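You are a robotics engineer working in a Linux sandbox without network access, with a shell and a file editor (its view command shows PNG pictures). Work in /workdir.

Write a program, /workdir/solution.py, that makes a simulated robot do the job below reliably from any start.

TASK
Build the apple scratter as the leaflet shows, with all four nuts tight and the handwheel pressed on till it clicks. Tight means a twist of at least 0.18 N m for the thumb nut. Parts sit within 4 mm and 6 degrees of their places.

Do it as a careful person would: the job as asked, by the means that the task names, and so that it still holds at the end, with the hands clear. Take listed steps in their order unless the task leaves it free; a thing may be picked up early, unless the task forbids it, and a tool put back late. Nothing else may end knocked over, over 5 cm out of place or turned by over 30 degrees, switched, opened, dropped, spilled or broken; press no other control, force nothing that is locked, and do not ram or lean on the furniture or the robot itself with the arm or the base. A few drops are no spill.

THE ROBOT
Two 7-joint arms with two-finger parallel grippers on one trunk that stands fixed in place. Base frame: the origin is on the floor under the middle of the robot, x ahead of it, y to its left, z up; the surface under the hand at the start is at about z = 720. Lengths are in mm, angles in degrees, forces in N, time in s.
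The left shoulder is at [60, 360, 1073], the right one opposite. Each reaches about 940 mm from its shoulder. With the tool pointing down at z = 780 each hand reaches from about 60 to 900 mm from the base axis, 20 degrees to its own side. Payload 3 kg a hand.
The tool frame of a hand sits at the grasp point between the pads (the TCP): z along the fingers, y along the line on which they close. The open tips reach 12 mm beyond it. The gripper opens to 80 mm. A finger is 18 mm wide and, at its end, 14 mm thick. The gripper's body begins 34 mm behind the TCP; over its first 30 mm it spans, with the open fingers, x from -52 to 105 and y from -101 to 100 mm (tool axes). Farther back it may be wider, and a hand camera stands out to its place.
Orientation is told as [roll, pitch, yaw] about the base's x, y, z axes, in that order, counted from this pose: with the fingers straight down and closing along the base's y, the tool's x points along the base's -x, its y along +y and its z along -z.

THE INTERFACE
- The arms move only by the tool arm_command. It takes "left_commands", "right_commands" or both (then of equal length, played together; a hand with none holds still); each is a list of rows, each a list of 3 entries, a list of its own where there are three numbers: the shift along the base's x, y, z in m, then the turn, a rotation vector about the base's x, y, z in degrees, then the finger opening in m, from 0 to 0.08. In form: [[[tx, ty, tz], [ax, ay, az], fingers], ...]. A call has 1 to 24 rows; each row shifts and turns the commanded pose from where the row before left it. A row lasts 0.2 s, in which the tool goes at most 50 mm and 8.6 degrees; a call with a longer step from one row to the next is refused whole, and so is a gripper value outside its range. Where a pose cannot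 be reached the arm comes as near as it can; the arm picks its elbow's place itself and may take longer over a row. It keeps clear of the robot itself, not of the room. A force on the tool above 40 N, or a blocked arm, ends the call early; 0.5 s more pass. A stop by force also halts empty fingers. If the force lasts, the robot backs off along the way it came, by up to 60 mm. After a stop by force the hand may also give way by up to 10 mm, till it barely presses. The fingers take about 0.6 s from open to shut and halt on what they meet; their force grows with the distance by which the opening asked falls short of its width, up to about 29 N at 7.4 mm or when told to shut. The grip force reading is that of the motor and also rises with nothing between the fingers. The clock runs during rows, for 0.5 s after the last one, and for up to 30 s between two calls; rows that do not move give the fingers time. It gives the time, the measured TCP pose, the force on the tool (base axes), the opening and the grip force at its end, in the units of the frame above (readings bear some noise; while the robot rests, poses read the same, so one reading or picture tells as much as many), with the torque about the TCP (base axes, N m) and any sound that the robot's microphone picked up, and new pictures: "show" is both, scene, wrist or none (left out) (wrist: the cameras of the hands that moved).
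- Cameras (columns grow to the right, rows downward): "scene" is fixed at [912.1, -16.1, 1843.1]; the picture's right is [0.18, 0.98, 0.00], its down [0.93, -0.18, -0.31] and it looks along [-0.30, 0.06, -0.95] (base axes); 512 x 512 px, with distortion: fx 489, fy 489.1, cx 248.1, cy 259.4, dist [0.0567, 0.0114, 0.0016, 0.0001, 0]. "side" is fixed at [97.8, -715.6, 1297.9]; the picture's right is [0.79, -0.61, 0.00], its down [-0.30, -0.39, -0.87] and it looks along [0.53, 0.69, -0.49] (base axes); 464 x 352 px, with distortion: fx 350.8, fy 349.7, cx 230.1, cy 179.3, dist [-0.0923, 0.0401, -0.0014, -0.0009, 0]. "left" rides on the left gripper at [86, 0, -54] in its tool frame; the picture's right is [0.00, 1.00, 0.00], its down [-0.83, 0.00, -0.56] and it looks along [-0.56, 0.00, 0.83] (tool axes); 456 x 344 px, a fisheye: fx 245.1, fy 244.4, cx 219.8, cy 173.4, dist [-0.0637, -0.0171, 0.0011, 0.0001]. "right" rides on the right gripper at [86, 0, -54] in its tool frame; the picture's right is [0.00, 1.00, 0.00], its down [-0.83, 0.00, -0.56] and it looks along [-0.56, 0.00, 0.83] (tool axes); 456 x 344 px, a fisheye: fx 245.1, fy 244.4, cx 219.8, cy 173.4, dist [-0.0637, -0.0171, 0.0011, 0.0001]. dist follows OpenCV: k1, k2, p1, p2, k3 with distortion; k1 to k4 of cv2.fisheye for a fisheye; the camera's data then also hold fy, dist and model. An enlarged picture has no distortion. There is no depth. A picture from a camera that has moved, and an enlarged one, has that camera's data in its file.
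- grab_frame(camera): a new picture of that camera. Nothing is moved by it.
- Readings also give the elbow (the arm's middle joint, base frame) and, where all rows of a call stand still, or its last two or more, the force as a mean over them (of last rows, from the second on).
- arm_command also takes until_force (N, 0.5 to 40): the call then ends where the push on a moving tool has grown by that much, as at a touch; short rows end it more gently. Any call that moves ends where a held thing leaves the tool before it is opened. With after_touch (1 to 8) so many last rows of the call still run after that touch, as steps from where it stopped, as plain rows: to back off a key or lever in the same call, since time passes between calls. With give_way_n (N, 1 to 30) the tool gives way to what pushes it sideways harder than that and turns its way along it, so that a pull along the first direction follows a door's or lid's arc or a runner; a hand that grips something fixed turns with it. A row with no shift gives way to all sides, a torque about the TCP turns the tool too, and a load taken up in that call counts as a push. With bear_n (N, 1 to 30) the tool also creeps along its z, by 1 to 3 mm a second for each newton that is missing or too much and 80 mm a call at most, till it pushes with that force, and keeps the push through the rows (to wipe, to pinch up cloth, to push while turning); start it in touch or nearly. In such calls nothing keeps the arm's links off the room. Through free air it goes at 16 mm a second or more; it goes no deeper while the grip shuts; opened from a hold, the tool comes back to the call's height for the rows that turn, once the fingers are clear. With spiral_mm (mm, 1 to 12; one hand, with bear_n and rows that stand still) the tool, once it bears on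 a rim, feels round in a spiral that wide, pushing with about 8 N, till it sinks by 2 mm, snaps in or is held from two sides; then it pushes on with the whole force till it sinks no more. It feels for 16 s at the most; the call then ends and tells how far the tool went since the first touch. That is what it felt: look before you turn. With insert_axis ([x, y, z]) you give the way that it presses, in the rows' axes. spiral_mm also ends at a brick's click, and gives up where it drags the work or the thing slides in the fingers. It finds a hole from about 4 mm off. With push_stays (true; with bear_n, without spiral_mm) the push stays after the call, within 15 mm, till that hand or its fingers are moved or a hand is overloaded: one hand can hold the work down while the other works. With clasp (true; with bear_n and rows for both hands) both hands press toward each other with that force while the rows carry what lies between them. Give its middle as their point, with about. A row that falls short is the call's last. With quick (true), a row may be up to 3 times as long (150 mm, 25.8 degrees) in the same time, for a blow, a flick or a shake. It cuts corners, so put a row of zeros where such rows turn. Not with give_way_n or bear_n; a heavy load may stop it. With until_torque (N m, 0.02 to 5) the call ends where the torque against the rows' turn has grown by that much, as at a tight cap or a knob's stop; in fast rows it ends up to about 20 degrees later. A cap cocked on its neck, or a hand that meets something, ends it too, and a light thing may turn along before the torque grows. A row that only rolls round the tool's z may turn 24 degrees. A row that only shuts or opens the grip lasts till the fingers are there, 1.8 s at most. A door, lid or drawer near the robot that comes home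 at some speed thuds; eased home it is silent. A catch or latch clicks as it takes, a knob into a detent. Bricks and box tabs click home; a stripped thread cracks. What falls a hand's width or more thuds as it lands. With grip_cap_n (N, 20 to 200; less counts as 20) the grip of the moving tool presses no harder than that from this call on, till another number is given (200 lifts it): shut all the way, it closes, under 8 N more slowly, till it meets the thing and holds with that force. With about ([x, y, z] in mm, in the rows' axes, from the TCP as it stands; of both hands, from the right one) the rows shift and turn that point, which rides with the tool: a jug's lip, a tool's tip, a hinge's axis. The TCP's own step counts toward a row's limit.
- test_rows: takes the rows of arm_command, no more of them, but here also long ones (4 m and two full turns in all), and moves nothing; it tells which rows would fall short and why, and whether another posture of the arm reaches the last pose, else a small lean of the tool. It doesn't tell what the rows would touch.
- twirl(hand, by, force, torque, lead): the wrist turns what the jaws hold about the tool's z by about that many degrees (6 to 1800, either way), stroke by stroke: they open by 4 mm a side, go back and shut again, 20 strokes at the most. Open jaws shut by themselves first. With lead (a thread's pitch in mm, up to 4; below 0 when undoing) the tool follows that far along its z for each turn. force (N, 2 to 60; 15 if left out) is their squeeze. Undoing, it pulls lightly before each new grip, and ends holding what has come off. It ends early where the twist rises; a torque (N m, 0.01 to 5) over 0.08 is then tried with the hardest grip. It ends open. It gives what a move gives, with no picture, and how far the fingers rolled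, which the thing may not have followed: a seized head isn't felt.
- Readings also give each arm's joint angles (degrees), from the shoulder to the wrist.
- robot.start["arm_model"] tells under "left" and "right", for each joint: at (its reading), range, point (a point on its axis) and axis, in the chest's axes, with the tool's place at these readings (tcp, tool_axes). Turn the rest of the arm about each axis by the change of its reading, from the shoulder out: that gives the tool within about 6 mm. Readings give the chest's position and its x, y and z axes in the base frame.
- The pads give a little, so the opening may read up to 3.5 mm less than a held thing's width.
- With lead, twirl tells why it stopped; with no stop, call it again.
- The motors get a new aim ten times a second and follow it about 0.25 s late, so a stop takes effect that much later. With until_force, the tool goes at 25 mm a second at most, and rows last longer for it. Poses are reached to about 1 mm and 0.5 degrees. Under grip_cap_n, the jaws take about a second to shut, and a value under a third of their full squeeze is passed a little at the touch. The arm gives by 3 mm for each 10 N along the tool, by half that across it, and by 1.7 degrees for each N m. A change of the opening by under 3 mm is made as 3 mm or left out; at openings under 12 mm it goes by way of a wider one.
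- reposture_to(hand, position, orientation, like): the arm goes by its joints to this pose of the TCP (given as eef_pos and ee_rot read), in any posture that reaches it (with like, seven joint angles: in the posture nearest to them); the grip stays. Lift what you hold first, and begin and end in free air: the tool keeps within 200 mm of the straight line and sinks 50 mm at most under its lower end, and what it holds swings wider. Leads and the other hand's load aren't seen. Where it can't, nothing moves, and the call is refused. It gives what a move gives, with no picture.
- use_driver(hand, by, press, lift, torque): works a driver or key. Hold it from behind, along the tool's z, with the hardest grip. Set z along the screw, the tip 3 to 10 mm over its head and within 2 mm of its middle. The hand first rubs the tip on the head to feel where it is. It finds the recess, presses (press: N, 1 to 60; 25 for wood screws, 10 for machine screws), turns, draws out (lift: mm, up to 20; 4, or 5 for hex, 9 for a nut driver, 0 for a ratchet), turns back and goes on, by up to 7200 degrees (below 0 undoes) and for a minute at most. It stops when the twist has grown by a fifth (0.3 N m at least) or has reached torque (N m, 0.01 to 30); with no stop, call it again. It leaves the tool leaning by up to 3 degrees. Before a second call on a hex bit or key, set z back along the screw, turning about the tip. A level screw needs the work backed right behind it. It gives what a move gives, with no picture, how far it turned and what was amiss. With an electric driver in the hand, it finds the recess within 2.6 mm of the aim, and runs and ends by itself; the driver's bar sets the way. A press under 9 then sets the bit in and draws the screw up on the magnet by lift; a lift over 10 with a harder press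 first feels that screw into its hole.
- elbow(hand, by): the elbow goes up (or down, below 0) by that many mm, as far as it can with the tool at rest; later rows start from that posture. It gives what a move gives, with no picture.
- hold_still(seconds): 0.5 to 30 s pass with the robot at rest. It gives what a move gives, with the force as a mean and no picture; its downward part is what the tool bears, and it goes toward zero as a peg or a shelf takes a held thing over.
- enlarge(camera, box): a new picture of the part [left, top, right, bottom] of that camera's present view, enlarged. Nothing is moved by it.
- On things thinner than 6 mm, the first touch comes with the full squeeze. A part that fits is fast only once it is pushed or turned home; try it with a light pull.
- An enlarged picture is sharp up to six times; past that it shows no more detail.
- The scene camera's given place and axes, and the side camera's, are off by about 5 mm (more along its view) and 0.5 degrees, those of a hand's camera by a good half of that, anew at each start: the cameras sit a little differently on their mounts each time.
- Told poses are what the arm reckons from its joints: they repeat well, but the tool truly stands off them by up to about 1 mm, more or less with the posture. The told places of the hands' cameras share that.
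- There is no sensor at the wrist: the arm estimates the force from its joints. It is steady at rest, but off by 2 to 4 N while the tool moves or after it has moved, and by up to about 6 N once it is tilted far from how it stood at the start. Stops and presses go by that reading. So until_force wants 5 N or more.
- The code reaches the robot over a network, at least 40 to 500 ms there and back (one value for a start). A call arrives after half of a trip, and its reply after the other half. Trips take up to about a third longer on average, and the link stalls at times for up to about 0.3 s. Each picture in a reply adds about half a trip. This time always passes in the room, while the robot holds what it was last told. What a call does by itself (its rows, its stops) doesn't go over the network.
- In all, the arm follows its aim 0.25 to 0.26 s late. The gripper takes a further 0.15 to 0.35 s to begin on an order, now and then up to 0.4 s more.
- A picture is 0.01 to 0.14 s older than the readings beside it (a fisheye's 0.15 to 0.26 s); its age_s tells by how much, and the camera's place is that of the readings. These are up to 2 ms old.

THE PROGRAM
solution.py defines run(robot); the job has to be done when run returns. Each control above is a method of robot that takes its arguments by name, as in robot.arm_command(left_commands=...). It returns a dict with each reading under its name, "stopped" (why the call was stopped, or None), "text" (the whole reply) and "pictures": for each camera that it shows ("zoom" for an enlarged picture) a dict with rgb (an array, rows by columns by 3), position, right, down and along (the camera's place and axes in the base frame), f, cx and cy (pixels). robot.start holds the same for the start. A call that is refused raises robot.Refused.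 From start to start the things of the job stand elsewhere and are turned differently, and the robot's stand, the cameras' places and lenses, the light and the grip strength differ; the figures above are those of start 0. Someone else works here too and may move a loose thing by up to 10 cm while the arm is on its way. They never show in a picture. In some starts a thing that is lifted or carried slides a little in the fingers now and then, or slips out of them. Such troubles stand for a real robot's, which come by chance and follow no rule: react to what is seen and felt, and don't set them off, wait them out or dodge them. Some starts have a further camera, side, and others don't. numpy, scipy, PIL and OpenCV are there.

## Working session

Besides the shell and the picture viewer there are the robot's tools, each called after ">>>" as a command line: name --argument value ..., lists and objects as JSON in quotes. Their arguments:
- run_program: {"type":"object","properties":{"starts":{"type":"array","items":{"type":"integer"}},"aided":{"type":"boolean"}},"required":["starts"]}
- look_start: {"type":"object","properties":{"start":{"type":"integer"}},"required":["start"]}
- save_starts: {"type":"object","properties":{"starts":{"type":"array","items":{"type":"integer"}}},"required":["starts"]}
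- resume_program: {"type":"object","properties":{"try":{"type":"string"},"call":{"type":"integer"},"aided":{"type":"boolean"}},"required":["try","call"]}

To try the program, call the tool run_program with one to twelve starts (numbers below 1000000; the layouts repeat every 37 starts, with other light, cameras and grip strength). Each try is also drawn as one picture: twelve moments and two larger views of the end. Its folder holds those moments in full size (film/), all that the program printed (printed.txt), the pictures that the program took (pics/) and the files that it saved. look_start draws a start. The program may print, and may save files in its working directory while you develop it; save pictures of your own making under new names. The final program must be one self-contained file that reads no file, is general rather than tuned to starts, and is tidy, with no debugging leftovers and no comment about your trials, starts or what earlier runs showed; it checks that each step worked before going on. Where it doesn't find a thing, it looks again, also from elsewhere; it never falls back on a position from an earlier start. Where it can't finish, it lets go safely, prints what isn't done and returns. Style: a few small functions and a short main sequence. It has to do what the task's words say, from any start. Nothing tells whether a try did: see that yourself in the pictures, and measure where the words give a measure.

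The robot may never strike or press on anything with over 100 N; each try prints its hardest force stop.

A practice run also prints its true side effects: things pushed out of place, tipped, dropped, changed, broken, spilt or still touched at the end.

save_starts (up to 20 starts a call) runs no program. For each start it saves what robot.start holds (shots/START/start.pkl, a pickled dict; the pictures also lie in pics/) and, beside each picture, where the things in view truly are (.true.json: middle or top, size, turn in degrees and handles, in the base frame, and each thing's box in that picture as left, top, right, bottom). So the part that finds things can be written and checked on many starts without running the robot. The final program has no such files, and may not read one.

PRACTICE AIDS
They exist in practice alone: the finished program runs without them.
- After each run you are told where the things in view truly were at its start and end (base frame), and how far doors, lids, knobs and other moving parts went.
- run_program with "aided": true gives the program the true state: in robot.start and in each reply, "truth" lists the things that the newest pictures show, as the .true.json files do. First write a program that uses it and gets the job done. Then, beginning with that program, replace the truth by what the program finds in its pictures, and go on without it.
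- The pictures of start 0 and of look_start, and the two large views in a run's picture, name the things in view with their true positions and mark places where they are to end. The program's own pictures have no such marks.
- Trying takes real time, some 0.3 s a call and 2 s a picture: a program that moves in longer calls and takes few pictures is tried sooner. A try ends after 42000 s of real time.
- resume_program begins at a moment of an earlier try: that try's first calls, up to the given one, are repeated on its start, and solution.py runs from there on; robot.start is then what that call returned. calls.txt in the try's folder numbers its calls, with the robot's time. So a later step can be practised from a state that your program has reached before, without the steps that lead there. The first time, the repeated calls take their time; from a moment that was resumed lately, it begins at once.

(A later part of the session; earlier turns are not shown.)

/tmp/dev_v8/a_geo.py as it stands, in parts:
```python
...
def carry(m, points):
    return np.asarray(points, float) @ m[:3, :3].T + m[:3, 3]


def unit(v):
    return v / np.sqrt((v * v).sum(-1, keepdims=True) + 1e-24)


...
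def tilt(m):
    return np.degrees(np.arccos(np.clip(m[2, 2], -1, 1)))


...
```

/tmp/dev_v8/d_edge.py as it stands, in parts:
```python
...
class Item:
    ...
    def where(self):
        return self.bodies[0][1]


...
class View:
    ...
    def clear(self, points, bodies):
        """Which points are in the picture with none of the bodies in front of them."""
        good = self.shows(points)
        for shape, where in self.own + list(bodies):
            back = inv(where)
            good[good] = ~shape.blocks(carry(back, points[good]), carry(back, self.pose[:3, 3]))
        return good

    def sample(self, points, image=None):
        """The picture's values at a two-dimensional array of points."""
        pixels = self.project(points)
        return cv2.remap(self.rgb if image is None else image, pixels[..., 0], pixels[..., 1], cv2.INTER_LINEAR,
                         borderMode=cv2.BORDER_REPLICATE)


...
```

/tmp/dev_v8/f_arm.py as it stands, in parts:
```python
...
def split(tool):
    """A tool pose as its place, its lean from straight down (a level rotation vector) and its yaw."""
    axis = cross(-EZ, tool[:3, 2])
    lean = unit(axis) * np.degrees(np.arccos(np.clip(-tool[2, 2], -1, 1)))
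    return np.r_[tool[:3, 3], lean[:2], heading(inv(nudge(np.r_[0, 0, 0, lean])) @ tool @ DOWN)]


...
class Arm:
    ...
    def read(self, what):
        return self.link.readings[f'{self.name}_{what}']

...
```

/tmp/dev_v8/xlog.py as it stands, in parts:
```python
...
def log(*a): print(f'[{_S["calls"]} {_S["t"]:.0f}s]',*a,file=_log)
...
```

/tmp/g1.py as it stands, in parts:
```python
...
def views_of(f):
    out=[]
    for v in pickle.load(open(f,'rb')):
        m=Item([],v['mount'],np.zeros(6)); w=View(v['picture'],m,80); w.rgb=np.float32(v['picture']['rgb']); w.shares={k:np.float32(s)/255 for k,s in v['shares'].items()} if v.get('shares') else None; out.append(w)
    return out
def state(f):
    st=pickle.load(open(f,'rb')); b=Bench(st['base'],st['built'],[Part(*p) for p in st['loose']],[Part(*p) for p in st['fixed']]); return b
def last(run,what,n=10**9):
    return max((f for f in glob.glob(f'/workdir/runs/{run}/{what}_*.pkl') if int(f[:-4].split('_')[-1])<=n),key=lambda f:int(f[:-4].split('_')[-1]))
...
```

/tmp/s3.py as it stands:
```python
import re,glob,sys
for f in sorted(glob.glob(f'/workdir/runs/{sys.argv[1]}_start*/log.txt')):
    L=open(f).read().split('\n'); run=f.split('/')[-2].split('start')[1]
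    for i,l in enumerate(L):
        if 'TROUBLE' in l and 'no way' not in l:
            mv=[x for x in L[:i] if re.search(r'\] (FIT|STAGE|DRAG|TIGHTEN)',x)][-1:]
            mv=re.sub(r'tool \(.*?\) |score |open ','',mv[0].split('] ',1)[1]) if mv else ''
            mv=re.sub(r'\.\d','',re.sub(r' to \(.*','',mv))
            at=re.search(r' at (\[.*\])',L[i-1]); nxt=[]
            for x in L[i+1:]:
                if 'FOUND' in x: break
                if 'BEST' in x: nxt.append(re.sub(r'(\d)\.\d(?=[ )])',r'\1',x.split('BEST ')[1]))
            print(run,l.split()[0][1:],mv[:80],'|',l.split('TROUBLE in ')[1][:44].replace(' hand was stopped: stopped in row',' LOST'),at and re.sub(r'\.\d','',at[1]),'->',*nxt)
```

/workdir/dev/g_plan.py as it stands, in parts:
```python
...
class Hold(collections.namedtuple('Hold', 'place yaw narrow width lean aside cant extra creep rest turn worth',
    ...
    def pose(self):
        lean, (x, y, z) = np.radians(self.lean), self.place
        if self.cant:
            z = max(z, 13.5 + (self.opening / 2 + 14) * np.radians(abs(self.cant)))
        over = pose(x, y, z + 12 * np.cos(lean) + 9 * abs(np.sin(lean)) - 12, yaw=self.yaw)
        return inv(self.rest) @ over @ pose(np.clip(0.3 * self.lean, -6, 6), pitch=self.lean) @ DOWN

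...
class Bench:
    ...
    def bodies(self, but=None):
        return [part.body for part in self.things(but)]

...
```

```bash
cd /workdir; for r in 028 029 030; do python3 /tmp/s3.py $r; done | awk '{print $3,$4}' | sort | uniq -c | sort -rn; for r in 029 030; do python3 /tmp/s3.py $r | cut -c1-220; done
```

```text
     30 STAGE nut
     27 FIT cheek
     20 FIT hopper
     19 FIT bush
     16 FIT nut
     16 FIT board
     13 STAGE bush
     13 FIT rail
      8 FIT dish
      7 FIT wheel
      7 DRAG wheel
      5 DRAG cheek
      4 STAGE wheel
      4 DRAG nut
      3 FIT drum
      2 STAGE rail
      2 STAGE cheek
      1 TIGHTEN [
      1 STAGE drum
      1 DRAG board
100 147 STAGE nut left 3 from (913 249 719 | -0 -0 -0) 80 l30 o-24 c-4 t0 | travel the left hand was stopped: stopped in [407, 340, 772] -> nut (460 350 742 | 180 -0 -172) m=0.65/1.89
100 280 DRAG wheel right 2 from (940 -369 720 | -0 0 144) | drag the wheel is not where it was None -> wheel (874 -497 721 | 0 0 143) m=0.66/1.86
100 492 FIT bush right 5 from (797 -228 719 | 0 -0 19) 38 l0 o0 c0 t0 | travel the right hand was stopped: stopped i [712, -230, 788] -> bush (723 -256 725 | -0 19 153) m=0.77/1.22
100 634 FIT board left 7 from (649 210 727 | 0 -0 -0) 22 l0 o0 c0 t0 | travel the left hand was stopped: stopped in [662, 110, 917] -> board (653 119 720 | 0 -0 -36) m=0.80/1.44
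102 120 STAGE nut right 7 from (791 -16 719 | -0 -0 0) 80 l-10 o24 c4 t0 | pick the fingers missed the nut None -> nut (737 3 720 | -0 0 -0) m=0.78/1.43
102 1009 FIT wheel right 3 from (381 -422 719 | 0 0 134) 40 l0 o0 c0 t0 | travel the right hand was stopped: stopped i [500, -291, 769] -> wheel (464 -328 721 | 0 -0 100) m=0.72/1.99
103 67 STAGE nut left 11 from (749 84 720 | -0 -0 -0) 38 l10 o0 c0 t0 | travel the left hand was stopped: stopped in [751, 81, 867] -> nut (750 85 721 | -0 0 0) m=0.81/1.43
103 548 FIT rail right 4 from (340 80 720 | 0 -0 -0) 32 l0 o0 c0 t0 | pick the right hand was stopped: stopped in  [339, 138, 759] -> rail (339 81 720 | 0 -0 -0) m=0.88/1.89
103 660 FIT rail right 4 from (440 -459 720 | -0 -0 44) 32 l0 o0 c0 t0 | travel the right hand was stopped: stopped i [417, -343, 758] -> rail (409 -339 720 | -0 -0 8) m=0.72/1.57
104 634 FIT rail left 4 from (581 420 719 | -0 -0 -90) 32 l0 o0 c0 t0 | pick the rail is not where it was None -> rail (640 459 720 | -0 0 90) m=0.91/2.06
105 76 STAGE nut right 10 from (749 -34 719 | 0 -0 0) 38 l0 o0 c-8 t0 | travel the right hand was stopped: stopped i [496, 51, 926] -> nut (531 68 749 | -0 -67 134) m=0.63/1.49
105 208 STAGE nut left 0 from (531 68 749 | -0 -67 134) 38 l21 o0 c7 t0 | lay_down the nut is not where it was None -> nut (353 250 728 | -0 -67 -135) m=0.68/1.60
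105 929 FIT nut left 4 from (500 460 720 | 0 0 0) 38 l0 o0 c0 t0 | travel the left hand was stopped: stopped in [645, 395, 765] -> nut (606 412 727 | 63 15 -134) m=0.80/1.71
106 507 FIT rail right 4 from (603 -282 719 | 0 0 98) 32 l0 o0 c0 t0 | travel the right hand was stopped: stopped i [463, -352, 873] -> rail (419 -298 720 | -0 0 168) m=0.77/1.85
106 599 FIT rail right 4 from (339 -459 719 | -0 -0 0) 32 l0 o0 c0 t0 | pick the right hand was stopped: stopped in  [338, -515, 758] -> rail (338 -461 719 | -0 0 0) m=0.76/1.70
107 63 STAGE wheel right 10 from (664 -211 719 | 0 -0 -81) 40 l20 o0 c0 t0 | pick the wheel is not where it was None -> wheel (597 -269 719 | -0 -0 -79) m=0.70/1.99
107 206 STAGE nut right -0 from (836 -16 719 | -0 -0 -0) 38 l-17 o-0 c9 t0 | travel the right hand was stopped: stopped i [437, -7, 958] -> nut (452 -20 727 | -55 -37 10) m=0.76/1.45
107 794 FIT nut right 6 from (385 159 719 | 0 -0 0) 38 l0 o0 c0 t0 | travel the right hand was stopped: stopped i [443, 135, 767] -> nut (406 151 720 | -0 0 0) m=0.78/1.38
108 137 STAGE rail right 9 from (635 -199 720 | -0 0 89) 80 l20 o-24 c0 t0 | pick the fingers missed the rail None -> rail (636 -214 720 | -0 0 89) m=0.83/1.84
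109 267 FIT cheek right 8 from (576 152 719 | -0 -0 100) 30 l0 o0 c0 t0 | pick the right hand was stopped: stopped in  [598, 156, 833] -> cheek (577 152 720 | -0 0 100) m=0.80/1.67
109 526 FIT board right 8 from (549 210 727 | 0 -0 -0) 22 l0 o0 c0 t0 | travel the right hand was stopped: stopped i [600, 101, 892] -> board (567 75 720 | -0 -0 43) m=0.68/1.62
111 156 STAGE nut left 7 from (785 -3 720 | -0 -0 0) 38 l-10 o0 c0 t0 | travel the left hand was stopped: stopped in [422, 120, 857] -> nut (691 499 753 | 180 0 120) m=0.06/1.58 nut (526 194 728 | -0 -67 10) m=0.74/1.29
111 399 FIT bush right 5 from (438 39 719 | 0 0 28) 38 l0 o0 c0 t0 | pick the right hand was stopped: stopped in  [438, 40, 768] -> bush (434 45 722 | -1 0 -149) m=0.77/1.42
111 785 FIT nut left 8 from (640 -142 720 | -0 -0 -0) 38 l0 o0 c0 t0 | travel the left hand was stopped: stopped in [556, -179, 821] -> nut (571 -173 720 | 0 -0 0) m=0.80/1.44
111 1031 FIT nut left 7 from (342 -196 720 | 0 -0 -0) 38 l0 o0 c0 t0 | pick the fingers missed the nut None -> nut (321 -268 720 | -0 -0 0) m=0.78/1.31
111 1176 FIT wheel right 7 from (810 -305 719 | 0 -0 -125) 40 l0 o0 c0 t0 | travel the right hand was stopped: stopped i [664, -202, 802] -> wheel (711 -194 721 | -0 0 -129) m=0.70/1.98
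112 159 STAGE nut left 6 from (847 239 719 | 0 -0 0) 38 l10 o0 c0 t0 | travel the left hand was stopped: stopped in [520, -168, 841] -> nut (541 -174 732 | 93 -90 0) m=0.64/1.83
112 215 STAGE nut right 6 from (541 -174 732 | 93 -90 0) 38 l-27 o0 c0 t749999999999999 | travel the right hand was stopped: stopped i [362, -164, 777] -> nut (442 -192 742 | 180 0 -88) m=0.63/1.91
112 287 STAGE nut left 11 from (442 -192 742 | 180 0 -88) 38 l-27 o0 c0 t75 | lay_down the nut is not where it was None -> nut (346 222 729 | 61 -28 141) m=0.78/1.54
112 690 FIT rail right 4 from (627 -227 719 | 0 0 85) 32 l0 o0 c0 t0 | pick the fingers missed the rail None -> rail (660 -157 720 | 0 0 87) m=0.90/2.05
112 1094 FIT nut right 5 from (588 -292 719 | -0 -0 0) 38 l0 o0 c0 t0 | travel the right hand was stopped: stopped i [689, -13, 927] -> nut (703 -31 720 | -0 0 0) m=0.78/1.46
112 1167 FIT nut left 6 from (540 -220 720 | -0 -0 -0) 38 l0 o0 c0 t0 | travel the left hand was stopped: stopped in [639, -142, 897] -> nut (363 27 729 | -55 39 -42) m=0.81/1.54
112 1237 STAGE nut left 1 from (363 27 729 | -0 -63 -156) 38 l44 o-0 c0 t0 | lay_down the nut is not where it was None -> nut (509 -221 729 | 54 -39 113) m=0.78/1.55
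113 95 STAGE bush right 7 from (491 -286 719 | 0 0 76) 44 l30 o0 c-8 t0 | lay_down the bush has turned in the fingers None ->
113 352 FIT bush right 3 from (418 -440 719 | -0 -0 -39) 38 l0 o0 c0 t0 | pick the fingers missed the bush None -> bush (440 -365 720 | -0 0 136) m=0.76/1.49
115 176 FIT dish left 4 from (499 468 719 | -0 -0 122) 24 l0 o0 c0 t0 | travel the left hand was stopped: stopped in [412, 477, 769] -> dish (425 479 720 | -0 0 142) m=0.78/1.96
115 495 FIT board left 6 from (599 350 727 | -0 -0 0) 22 l0 o0 c0 t0 | pick the board has slid too far in the finge None ->
116 733 FIT nut right 7 from (617 -42 719 | -0 -0 -0) 38 l0 o0 c0 t0 | travel the right hand was stopped: stopped i [576, -52, 834] -> nut (611 -28 733 | 168 -90 0) m=0.71/1.20
116 936 DRAG nut right 6 from (611 -28 733 | 168 -90 0) | drag the nut is not where it was None -> nut (607 -35 733 | 164 -90 0) m=0.70/1.48
116 984 DRAG nut right 5 from (607 -35 733 | 164 -90 0) | drag the nut is not where it was None -> nut (640 -54 741 | 180 0 -154) m=0.65/1.88
116 1181 FIT wheel right 4 from (379 -19 720 | -0 -0 -45) 40 l0 o0 c0 t0 | travel the right hand was stopped: stopped i [584, -142, 946] -> wheel (605 -57 721 | -0 -0 -130) m=0.71/1.93
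117 155 STAGE nut right 8 from (641 88 719 | 0 -0 -0) 38 l0 o0 c0 t0 | travel the right hand was stopped: stopped i [421, 99, 871] -> nut (418 99 720 | 0 -0 -0) m=0.83/1.43
117 264 FIT dish left 7 from (643 417 719 | 0 0 140) 24 l0 o0 c0 t0 | pick the hand does not get at the dish [691, 411, 762] -> dish (733 453 720 | 0 -0 141) m=0.81/2.03
117 501 FIT bush right 3 from (443 -452 720 | -0 0 134) 38 l0 o0 c0 t0 | travel the right hand was stopped: stopped i [399, -129, 797] -> bush (397 -152 721 | -0 0 112) m=0.79/1.45
117 642 FIT board left 6 from (549 249 728 | -0 0 -0) 22 l0 o0 c0 t0 | travel the left hand was stopped: stopped in [575, 106, 899] -> board (546 130 720 | -0 0 -47) m=0.82/1.48
117 821 FIT rail left 4 from (339 -200 719 | -0 -0 -180) 32 l0 o0 c0 t0 | travel the left hand was stopped: stopped in [376, -92, 781] -> rail (359 -172 720 | -0 -0 12) m=0.78/1.58
118 347 FIT bush left 3 from (400 260 719 | -0 0 -134) 38 l0 o0 c0 t0 | travel the left hand was stopped: stopped in [617, 106, 886] -> bush (610 129 720 | -0 0 84) m=0.76/1.32
119 171 STAGE bush right 7 from (309 -293 719 | -0 0 16) 38 l40 o0 c0 t0 | travel the right hand was stopped: stopped i [388, -439, 916] -> bush (545 -417 743 | 149 -90 0) m=0.70/1.17
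119 243 STAGE bush right 0 from (545 -417 743 | 149 -90 0) 44 l-20 o0 c0 t0 | pick the hand does not get at the bush [550, -422, 791] -> bush (545 -418 743 | 149 -90 0) m=0.70/1.16
119 288 STAGE bush right -0 from (545 -418 743 | 149 -90 0) 44 l20 o0 c0 t0 | pick the right hand falls short [552, -422, 792] -> bush (544 -418 743 | 151 -90 0) m=0.74/1.30
119 343 STAGE bush right 0 from (544 -418 743 | 151 -90 0) 44 l-20 o-0 c-7 t0 | pick the hand does not get at the bush [551, -422, 788] -> bush (545 -418 743 | 151 -90 0) m=0.74/1.21
119 390 STAGE bush right -0 from (545 -418 743 | 151 -90 0) 44 l20 o-0 c8 t0 | pick the hand does not get at the bush [552, -423, 788] -> bush (546 -418 743 | 150 -90 0) m=0.75/1.31
119 440 STAGE bush right -4 from (546 -418 743 | 150 -90 0) 44 l-20 o-0 c-8 t0 | pick the hand does not get at the bush [551, -422, 788] -> bush (546 -418 743 | 151 -90 0) m=0.76/1.30
119 484 STAGE bush right -4 from (546 -418 743 | 151 -90 0) 44 l20 o-0 c8 t0 | pick the hand does not get at the bush [553, -423, 788] -> bush (546 -419 743 | 151 -90 0) m=0.75/1.28
119 538 FIT dish left 6 from (612 365 719 | -0 -0 30) 24 l0 o0 c0 t0 | travel the left hand was stopped: stopped in [634, 405, 855] -> dish (610 364 720 | 0 0 29) m=0.81/2.17
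119 636 FIT cheek right 8 from (577 64 719 | 0 0 -79) 30 l0 o0 c0 t0 | pick the cheek has slid too far in the finge None ->
120 166 FIT cheek left 6 from (593 241 720 | 0 -0 -94) 30 l0 o0 c0 t0 | pick the left hand was stopped: stopped in r [613, 239, 833] -> cheek (592 242 720 | 0 0 -94) m=0.86/1.89
120 313 FIT bush right 5 from (406 186 719 | -0 -0 93) 38 l0 o0 c0 t0 | travel the right hand was stopped: stopped i [456, 188, 928] -> bush (441 189 720 | 0 0 92) m=0.79/1.72
120 398 FIT bush left 5 from (625 -175 720 | 0 -0 51) 38 l0 o0 c0 t0 | travel the left hand was stopped: stopped in [609, -95, 799] -> bush (611 -104 721 | 0 -0 59) m=0.80/1.44
120 756 FIT hopper right 6 from (657 -366 720 | 0 0 88) 80 l0 o0 c0 t0 | travel the right hand was stopped: stopped i [610, -244, 794] -> hopper (625 -291 720 | -0 0 88) m=0.80/1.65
120 850 FIT nut left 9 from (804 172 719 | -0 -0 -0) 38 l0 o0 c0 t0 | travel the left hand was stopped: stopped in [655, -37, 929] -> nut (656 -60 720 | 0 -0 -0) m=0.80/1.45
120 899 FIT nut right 8 from (718 -124 719 | -0 -0 -0) 38 l0 o0 c0 t0 | travel the right hand was stopped: stopped i [697, -23, 858] -> nut (719 -268 742 | 180 0 -114) m=0.62/1.89
120 1312 FIT wheel right 5 from (418 -21 720 | 0 0 44) 40 l0 o0 c0 t0 | travel the right hand was stopped: stopped i [544, -104, 799] -> wheel (553 -49 722 | -0 -0 -43) m=0.74/1.89
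121 96 STAGE nut right 10 from (714 -96 720 | -0 -0 -0) 38 l10 o0 c0 t0 | pick the fingers missed the nut None -> nut (789 -77 720 | -0 -0 -0) m=0.79/1.40
123 345 FIT bush right 3 from (464 -400 719 | -0 -0 177) 38 l0 o0 c0 t0 | travel the right hand was stopped: stopped i [430, -268, 789] -> bush (440 -296 720 | -0 0 160) m=0.79/1.18
123 703 FIT nut right 9 from (792 -279 719 | -0 -0 -0) 38 l0 o0 c0 t0 | pick the nut is not where it was None -> nut (769 -325 720 | 0 0 0) m=0.80/1.44
123 926 TIGHTEN [ 60. -80.] [(45, -45), (45, -45)] | nut_height the nut is not on its rod None -> nut (524 -109 873 | -0 0 3) m=0.82/1.63
123 1012 FIT nut right 7 from (671 -269 719 | -0 -0 0) 38 l0 o0 c0 t0 | travel the right hand was stopped: stopped i [739, -67, 928] -> nut (682 26 868 | 0 -0 -176) m=0.01/1.49 nut (757 -90 720 | -0 -0 0) m=0.74/1.43
```

```bash
cd /workdir; cat > /tmp/f1.py <<'EOF'
exec(open('/tmp/g1.py').read().split("if sys.argv")[0])
import re,warnings; warnings.simplefilter('ignore')
def streaks(views,where,others):
    out={1:[],-1:[]}
    for view,side,y in itertools.product(views,(1,-1),(38,-38)):
        patch=carry(where,np.stack(np.meshgrid(10.3*side,y+np.arange(-12,12.1,0.75),np.arange(48,95,3)),-1)[:,0])
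        facing=unit(view.pose[:3,3]-patch.mean((0,1)))@where[:3,0]*side
        seen=view.clear(patch.reshape(-1,3),others).reshape(patch.shape[:2]).all(0)
        if facing>0.3 and seen.sum()>5:
            profile=np.median(np.log(view.sample(patch).mean(2)+6)[:,seen],axis=1)
            dark=(cv2.morphologyEx(profile[None],cv2.MORPH_BLACKHAT,np.ones((1,15)))).max()
            out[side].append((round(float(dark),2),round(facing,1)))
    return out
if __name__=='__main__':
  for f in sorted(glob.glob('/workdir/runs/0[23]*/log.txt')):
    run=f.split('/')[-2]; seen=[]
    for l in open(f):
        m=re.match(r'\[(\d+) .*BEST cheek \((.*) \| (.*)\) m=([\d.]+)',l)
        if not m or float(m[4])<.5: continue
        w=pose(*map(float,m[2].split()),*map(float,m[3].split()))
        if any(np.abs(w-s).max()<8 for s in seen): continue
        seen.append(w)
        try: v=views_of(f'/workdir/runs/{run}/close_{m[1]}.pkl'); b=state(last(run,'state',int(m[1])))
        except Exception as e: continue
        s=streaks(v,w,b.bodies())
        print(run,m[1],'tilt %.0f'%tilt(w),m[4],'groove',*['%.2f/%.1f'%x for x in s[-1]],'| smooth',*['%.2f/%.1f'%x for x in s[1]])
EOF
python3 /tmp/f1.py
```

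```text
026_start85 141 tilt 0 0.87 groove 0.32/0.4 0.41/0.4 | smooth
027_start12 284 tilt 0 0.84 groove 0.56/0.5 0.57/0.5 | smooth 0.03/0.3 0.02/0.3
027_start15 413 tilt 0 0.82 groove 0.62/0.3 | smooth 0.02/0.5
027_start17 297 tilt 90 0.50 groove | smooth 0.27/0.9 0.23/0.9 0.18/0.9 0.10/0.8 0.32/0.8 0.57/0.9
027_start17 439 tilt 91 0.89 groove | smooth 0.60/1.0 0.34/0.9 1.00/0.8 0.98/0.9
028_start0 111 tilt 0 0.86 groove 0.30/0.3 0.36/0.4 | smooth 0.03/0.4 0.01/0.4
028_start0 471 tilt 0 0.86 groove 0.61/0.4 0.59/0.4 | smooth 0.01/0.3
028_start11 326 tilt 0 0.85 groove 0.57/0.5 0.49/0.4 | smooth 0.01/0.3
028_start13 551 tilt 0 0.87 groove 0.25/0.3 0.30/0.3 | smooth 0.05/0.4
028_start18 1112 tilt 90 0.85 groove | smooth 0.23/0.9 0.21/0.9 0.18/0.9 0.28/0.9 0.76/0.9 0.81/0.8
028_start18 1707 tilt 90 0.83 groove 0.35/0.4 0.24/0.4 | smooth 0.01/0.5 0.01/0.4
028_start3 440 tilt 35 0.78 groove 0.07/1.0 0.03/0.9 0.32/0.6 0.36/0.5 0.79/0.7 0.55/0.7 | smooth
035_start200 663 tilt 90 0.61 groove | smooth 0.01/0.8 0.02/0.9 0.01/0.9 0.01/0.9 0.02/0.9 0.01/0.9
035_start200 989 tilt 90 0.79 groove | smooth 0.01/0.8 0.01/0.9 0.02/0.9 0.01/0.9 0.01/0.9 0.01/0.9
035_start201 197 tilt 90 0.83 groove | smooth 0.40/0.9 0.60/0.9 0.20/0.9 0.29/0.9 0.55/0.9 0.68/0.9
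035_start201 263 tilt 90 0.84 groove | smooth 0.42/0.9 0.61/0.9 0.18/0.9 0.32/0.9 0.60/0.9 0.65/0.9
035_start202 324 tilt 0 0.79 groove 0.18/0.4 0.17/0.4 | smooth 0.01/0.4 0.01/0.4
035_start202 378 tilt 7 0.80 groove 0.64/0.3 0.75/0.4 | smooth 0.01/0.5 0.01/0.5
035_start203 498 tilt 0 0.78 groove 0.68/0.4 0.51/0.4 | smooth 0.00/0.3 0.00/0.4
035_start205 421 tilt 0 0.87 groove 0.53/0.5 0.55/0.5 | smooth 0.01/0.4 0.01/0.4
035_start206 157 tilt 90 0.52 groove | smooth 0.32/0.9 0.11/0.9 0.05/0.9 0.17/0.9 0.23/0.9 0.42/0.9
035_start206 432 tilt 0 0.85 groove 0.56/0.4 0.48/0.4 | smooth 0.05/0.4 0.04/0.3
035_start206 486 tilt 0 0.79 groove 0.45/0.3 0.53/0.3 | smooth 0.02/0.5 0.02/0.5
035_start206 586 tilt 90 0.83 groove | smooth 0.31/0.9 0.18/0.9 0.21/0.9 0.21/0.8 0.61/0.8 0.64/0.9
035_start208 500 tilt 16 0.84 groove 0.54/0.5 0.53/0.5 | smooth 0.02/0.4 0.02/0.4
035_start208 586 tilt 29 0.87 groove 0.75/0.8 0.53/0.8 | smooth
035_start208 638 tilt 77 0.83 groove | smooth 0.28/0.9 0.47/1.0 0.22/0.8 0.45/0.8 0.90/0.9 1.08/0.8
035_start208 690 tilt 90 0.85 groove | smooth 0.23/0.9 0.34/0.9 0.21/0.9 0.32/0.9 0.92/0.9 1.07/0.8
035_start208 778 tilt 90 0.86 groove | smooth 0.27/0.9 0.28/0.9 0.20/0.9 0.28/0.9 0.91/0.9 1.01/0.8
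035_start209 449 tilt 90 0.76 groove | smooth 0.27/0.9 0.51/0.9 0.28/0.9 0.27/0.9 0.57/0.9 0.65/0.9
035_start209 507 tilt 90 0.76 groove | smooth 0.30/0.9 0.45/0.9 0.20/0.9 0.25/0.9 0.55/0.9 0.66/0.9
035_start209 598 tilt 90 0.77 groove | smooth 0.23/0.9 0.41/0.9 0.11/0.9 0.21/0.9 0.61/0.9 0.62/0.9
035_start210 207 tilt 44 0.75 groove | smooth 0.02/0.3
035_start210 418 tilt 66 0.79 groove | smooth 0.01/1.0 0.02/1.0 0.00/0.6 0.02/0.7 0.02/0.6 0.02/0.6
035_start210 455 tilt 127 0.54 groove | smooth 0.01/0.9 0.02/0.9 0.01/0.4 0.02/0.4 0.01/0.3 0.02/0.3
035_start210 492 tilt 114 0.81 groove | smooth
035_start210 504 tilt 44 0.77 groove 0.77/0.9 0.59/1.0 0.37/0.5 0.23/0.5 | smooth
035_start210 673 tilt 68 0.86 groove | smooth 0.01/1.0 0.03/1.0 0.01/0.8 0.01/0.9 0.01/0.8 0.01/0.7
035_start210 735 tilt 90 0.53 groove 0.56/0.9 0.48/0.9 0.29/1.0 0.18/0.9 0.62/0.8 0.50/0.9 | smooth
035_start210 785 tilt 90 0.50 groove | smooth
035_start211 530 tilt 90 0.86 groove | smooth 0.40/0.9 0.30/0.8 0.50/0.8 0.33/0.8 0.86/0.8 0.89/0.9
035_start211 707 tilt 98 0.85 groove | smooth 0.53/0.9 0.32/1.0 0.10/0.9 0.26/0.8 0.64/0.6 0.56/0.6
035_start211 917 tilt 84 0.70 groove | smooth 0.02/1.0 0.02/0.9 0.06/0.9 0.05/0.9 0.06/0.7 0.08/0.6
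035_start211 965 tilt 96 0.83 groove | smooth 0.40/0.8 0.22/0.8 0.38/0.9 0.14/1.0 0.79/0.6 0.90/0.7
035_start211 1074 tilt 89 0.84 groove 0.67/0.8 0.93/0.8 0.21/0.9 0.57/0.9 0.82/0.5 0.55/0.4 | smooth
```

```bash
cd /workdir; for s in 208 209 200; do echo == $s; grep -A9 "DRAG cheek" runs/035_start$s/log.txt | grep "DRAG\|BEAR\|STOP\|TROUBLE\|sight" | cut -c1-250 | head -40; done
```

```text
== 208
[638 1446s] DRAG cheek right score 4.7 from (664.1 163.3 728.7 | 0.4 -76.6 -76.7) tool (581.4 188.3 761.3 | 0.0 15.0 -60.0) to (568.9 108.3 728.7 | 0.4 -76.6 -76.7)
[644 1494s]    #64 sight [-0.18  0.57 -0.49 -0.    0.    0.06] m=0.80/0.41
[646 1500s]       arm_command in ['drag'] STOP stopped in row 9 (right hand): the force on the tool changed by as much as was asked; the commanded pose now lies on the row's line, as far along as the tool go heard None F [1.6, -0.5, -0.8] T [0.21, 0.
[647 1505s]       BEAR [486.7, 137.7, 753.6] [3.6, -0.4, 5.3] 
[649 1507s]    #65 sight [-7.56  5.23 -0.05  0.    0.    3.26] m=0.25/0.34
[649 1507s] TROUBLE in drag the cheek is not where it was
[690 1600s] DRAG cheek right score 5.7 from (594.8 125.2 730.0 | -75.4 -90.0 0.0) tool (546.9 156.3 753.4 | -0.0 15.0 60.0) to (555.8 102.7 730.0 | -75.4 -90.0 0.0)
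[698 1649s]    #67 sight [-0.21 -1.61 -0.29 -0.    0.    0.05] m=0.82/0.12
[700 1655s]       arm_command in ['drag'] STOP stopped in row 9 (right hand): the force on the tool changed by as much as was asked; the commanded pose now lies on the row's line, as far along as the tool go heard None F [-0.8, -0.9, -0.3] T [0.09, -
[701 1658s]       BEAR [509.0, 133.1, 753.7] [3.4, -1.3, 5.9] 
[703 1660s]    #68 sight [ 1.27  4.11 -0.28 -0.    0.    0.03] m=0.75/0.21
[706 1683s]    #69 sight [ 0.27 -0.74 -0.06 -0.    0.   -0.  ] m=0.86/0.38
[724 1717s] DRAG cheek right score 5.7 from (557.0 105.2 729.7 | -75.3 -90.0 0.0) tool (496.9 136.2 753.1 | -0.0 15.0 60.0) to (450.7 76.7 729.7 | -75.3 -90.0 0.0)
[728 1749s]    #73 sight [-0.05 -2.82 -0.    0.   -0.   -0.1 ] m=0.97/0.07
[730 1755s]       arm_command in ['drag'] STOP stopped in row 10 (right hand): the force on the tool changed by as much as was asked; the commanded pose now lies on the row's line, as far along as the tool g heard None F [2.4, -2.5, 3.4] T [0.3, 0.15
[731 1760s]       BEAR [390.1, 104.6, 753.6] [0.8, -1.9, 6.6] 
[733 1762s]    #74 sight [-3.52 -1.06  0.    0.    0.   -0.03] m=0.34/0.06
[733 1762s] TROUBLE in drag the cheek is not where it was
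== 209
[449 926s] DRAG cheek right score 5.8 from (533.0 190.8 729.8 | -94.4 -90.0 0.0) tool (469.8 223.1 753.2 | 0.0 15.0 75.0) to (489.5 179.2 729.8 | -94.4 -90.0 0.0)
[459 978s]    #50 sight [-0.32 -0.9  -0.28  0.    0.   -0.03] m=0.93/0.37
[461 984s]       arm_command in ['drag'] STOP stopped in row 10 (right hand): the force on the tool changed by as much as was asked; the commanded pose now lies on the row's line, as far along as the tool g heard None F [-0.4, -1.7, 1.1] T [0.23, 0.0
[462 987s]       BEAR [426.8, 210.5, 754.4] [2.9, -0.6, 6.0] 
[464 989s]    #51 sight [ 1.82  4.01 -0.02 -0.    0.    0.75] m=0.38/0.37
[464 989s] TROUBLE in drag the cheek is not where it was
[507 1073s] DRAG cheek right score 5.9 from (519.0 187.6 730.0 | -93.6 -90.0 0.0) tool (433.2 214.6 751.5 | 0.0 -0.0 75.0) to (475.5 175.9 730.0 | -93.6 -90.0 0.0)
[514 1120s]    #53 sight [-0.76 -0.85 -0.17  0.    0.   -0.09] m=0.92/0.33
[516 1126s]       arm_command in ['drag'] STOP stopped in row 10 (right hand): the force on the tool changed by as much as was asked; the commanded pose now lies on the row's line, as far along as the tool g heard None F [-0.1, 0.0, 1.3] T [0.0, 0.24
[517 1128s]       BEAR [391.5, 202.6, 752.4] [5.2, 0.7, 5.0] 
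[520 1132s]    #54 sight [ 3.1   0.88 -0.39 -0.    0.    0.13] m=0.92/0.38
[523 1153s]    #55 sight [ 0.01 -0.38 -0.04  0.   -0.    0.  ] m=0.83/0.40
[544 1194s] DRAG cheek left score 5.7 from (477.9 176.0 729.6 | -93.6 -90.0 0.0) tool (428.7 228.5 753.0 | 0.0 15.0 -15.0) to (402.9 176.0 729.6 | -93.6 -90.0 0.0)
[551 1230s]    #59 sight [ 0.26  0.12 -0.15 -0.   -0.   -0.07] m=0.80/0.30
[553 1236s]       arm_command in ['drag'] STOP stopped in row 9 (left hand): the force on the tool changed by as much as was asked; the commanded pose now lies on the row's line, as far along as the tool got heard None F [2.0, -0.6, 0.5] T [0.1, 0.11
[554 1239s]       BEAR [353.4, 228.6, 751.4] [0.9, -0.2, 0.1] 
[556 1242s]    #60 sight [ 6.26  3.22 -0.08  0.   -0.    0.39] m=0.23/0.28
[556 1242s] TROUBLE in drag the cheek is not where it was
== 200
[663 1596s] DRAG cheek left score 5.5 from (672.7 203.8 730.2 | -89.9 -90.0 0.0) tool (697.6 245.7 751.7 | 0.0 -0.0 -105.0) to (704.5 172.0 730.2 | -89.9 -90.0 0.0)
[666 1632s]    #61 sight [ 3.27 -0.03  0.07 -0.    0.   -0.2 ] m=0.56/0.27
[668 1638s]       arm_command in ['drag'] STOP stopped in row 4 (left hand): the force on the tool changed by as much as was asked; the commanded pose now lies on the row's line, as far along as the tool got heard None F [-0.4, 0.6, 1.7] T [0.06, -0.
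[668 1638s] TROUBLE in drag the fingertips do not get at the cheek
[706 1730s] DRAG cheek left score 5.5 from (672.9 203.8 729.9 | -89.9 -90.0 0.0) tool (664.8 242.7 751.4 | 0.0 -0.0 90.0) to (704.7 171.9 729.9 | -89.9 -90.0 0.0)
[714 1777s]    #63 sight [-0.99  0.07 -0.   -0.    0.   -0.25] m=0.44/0.33
[714 1777s] TROUBLE in drag the cheek is not where it was
[756 1864s] DRAG cheek left score 5.4 from (672.7 203.8 730.1 | -90.0 -90.0 0.0) tool (692.9 248.6 753.5 | -0.0 15.0 -30.0) to (704.5 172.0 730.1 | -90.0 -90.0 0.0)
[762 1905s]    #65 sight [ 0.46  1.01  0.1  -0.   -0.    0.55] m=0.49/0.18
[764 1910s]       arm_command in ['drag'] STOP stopped in row 4 (left hand): the force on the tool changed by as much as was asked; the commanded pose now lies on the row's line, as far along as the tool got heard None F [2.7, 0.1, 1.8] T [0.12, 0.12
[764 1910s] TROUBLE in drag the fingertips do not get at the cheek
[806 1997s] DRAG cheek left score 5.4 from (673.1 203.4 729.5 | -89.9 -90.0 0.0) tool (694.0 249.3 752.9 | 0.0 15.0 -45.0) to (704.9 171.6 729.5 | -89.9 -90.0 0.0)
[811 2036s]    #67 sight [-5.72 -0.03 -0.03  0.    0.   -0.45] m=0.51/0.21
[813 2042s]       arm_command in ['drag'] STOP stopped in row 5 (left hand): the force on the tool changed by as much as was asked; the commanded pose now lies on the row's line, as far along as the tool got heard None F [1.4, 0.0, -0.4] T [0.22, 0.1
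[813 2042s] TROUBLE in drag the fingertips do not get at the cheek
[852 2122s] DRAG cheek left score 5.3 from (672.7 203.9 730.1 | -90.0 -90.0 0.0) tool (694.9 250.7 753.5 | 0.0 15.0 -60.0) to (704.5 172.0 730.1 | -90.0 -90.0 0.0)
[857 2162s]    #69 sight [ 1.92 -0.03 -0.01 -0.   -0.   -0.23] m=0.40/0.18
[857 2162s] TROUBLE in drag the cheek is not where it was
[897 2261s] DRAG cheek left score 5.3 from (672.6 203.8 730.0 | -90.0 -90.0 0.0) tool (715.2 205.1 754.4 | 0.0 30.0 75.0) to (704.5 172.0 730.0 | -90.0 -90.0 0.0)
[903 2309s]    #71 sight [ 2.17 -0.15  0.03 -0.    0.   -0.06] m=0.49/0.29
[905 2315s]       arm_command in ['drag'] STOP stopped in row 8 (left hand): the force on the tool changed by as much as was asked; the commanded pose now lies on the row's line, as far along as the tool got heard None F [-2.2, 0.5, 1.6] T [0.21, 0.1
[906 2318s]       BEAR [749.2, 173.4, 755.7] [-3.5, 2.3, 6.5] 
[908 2320s]    #72 sight [-1.3   6.78  0.18  0.    0.   -4.29] m=0.94/0.31
[913 2337s]    #73 sight [-0.03  0.3   0.06 -0.   -0.    0.02] m=0.91/0.31
```

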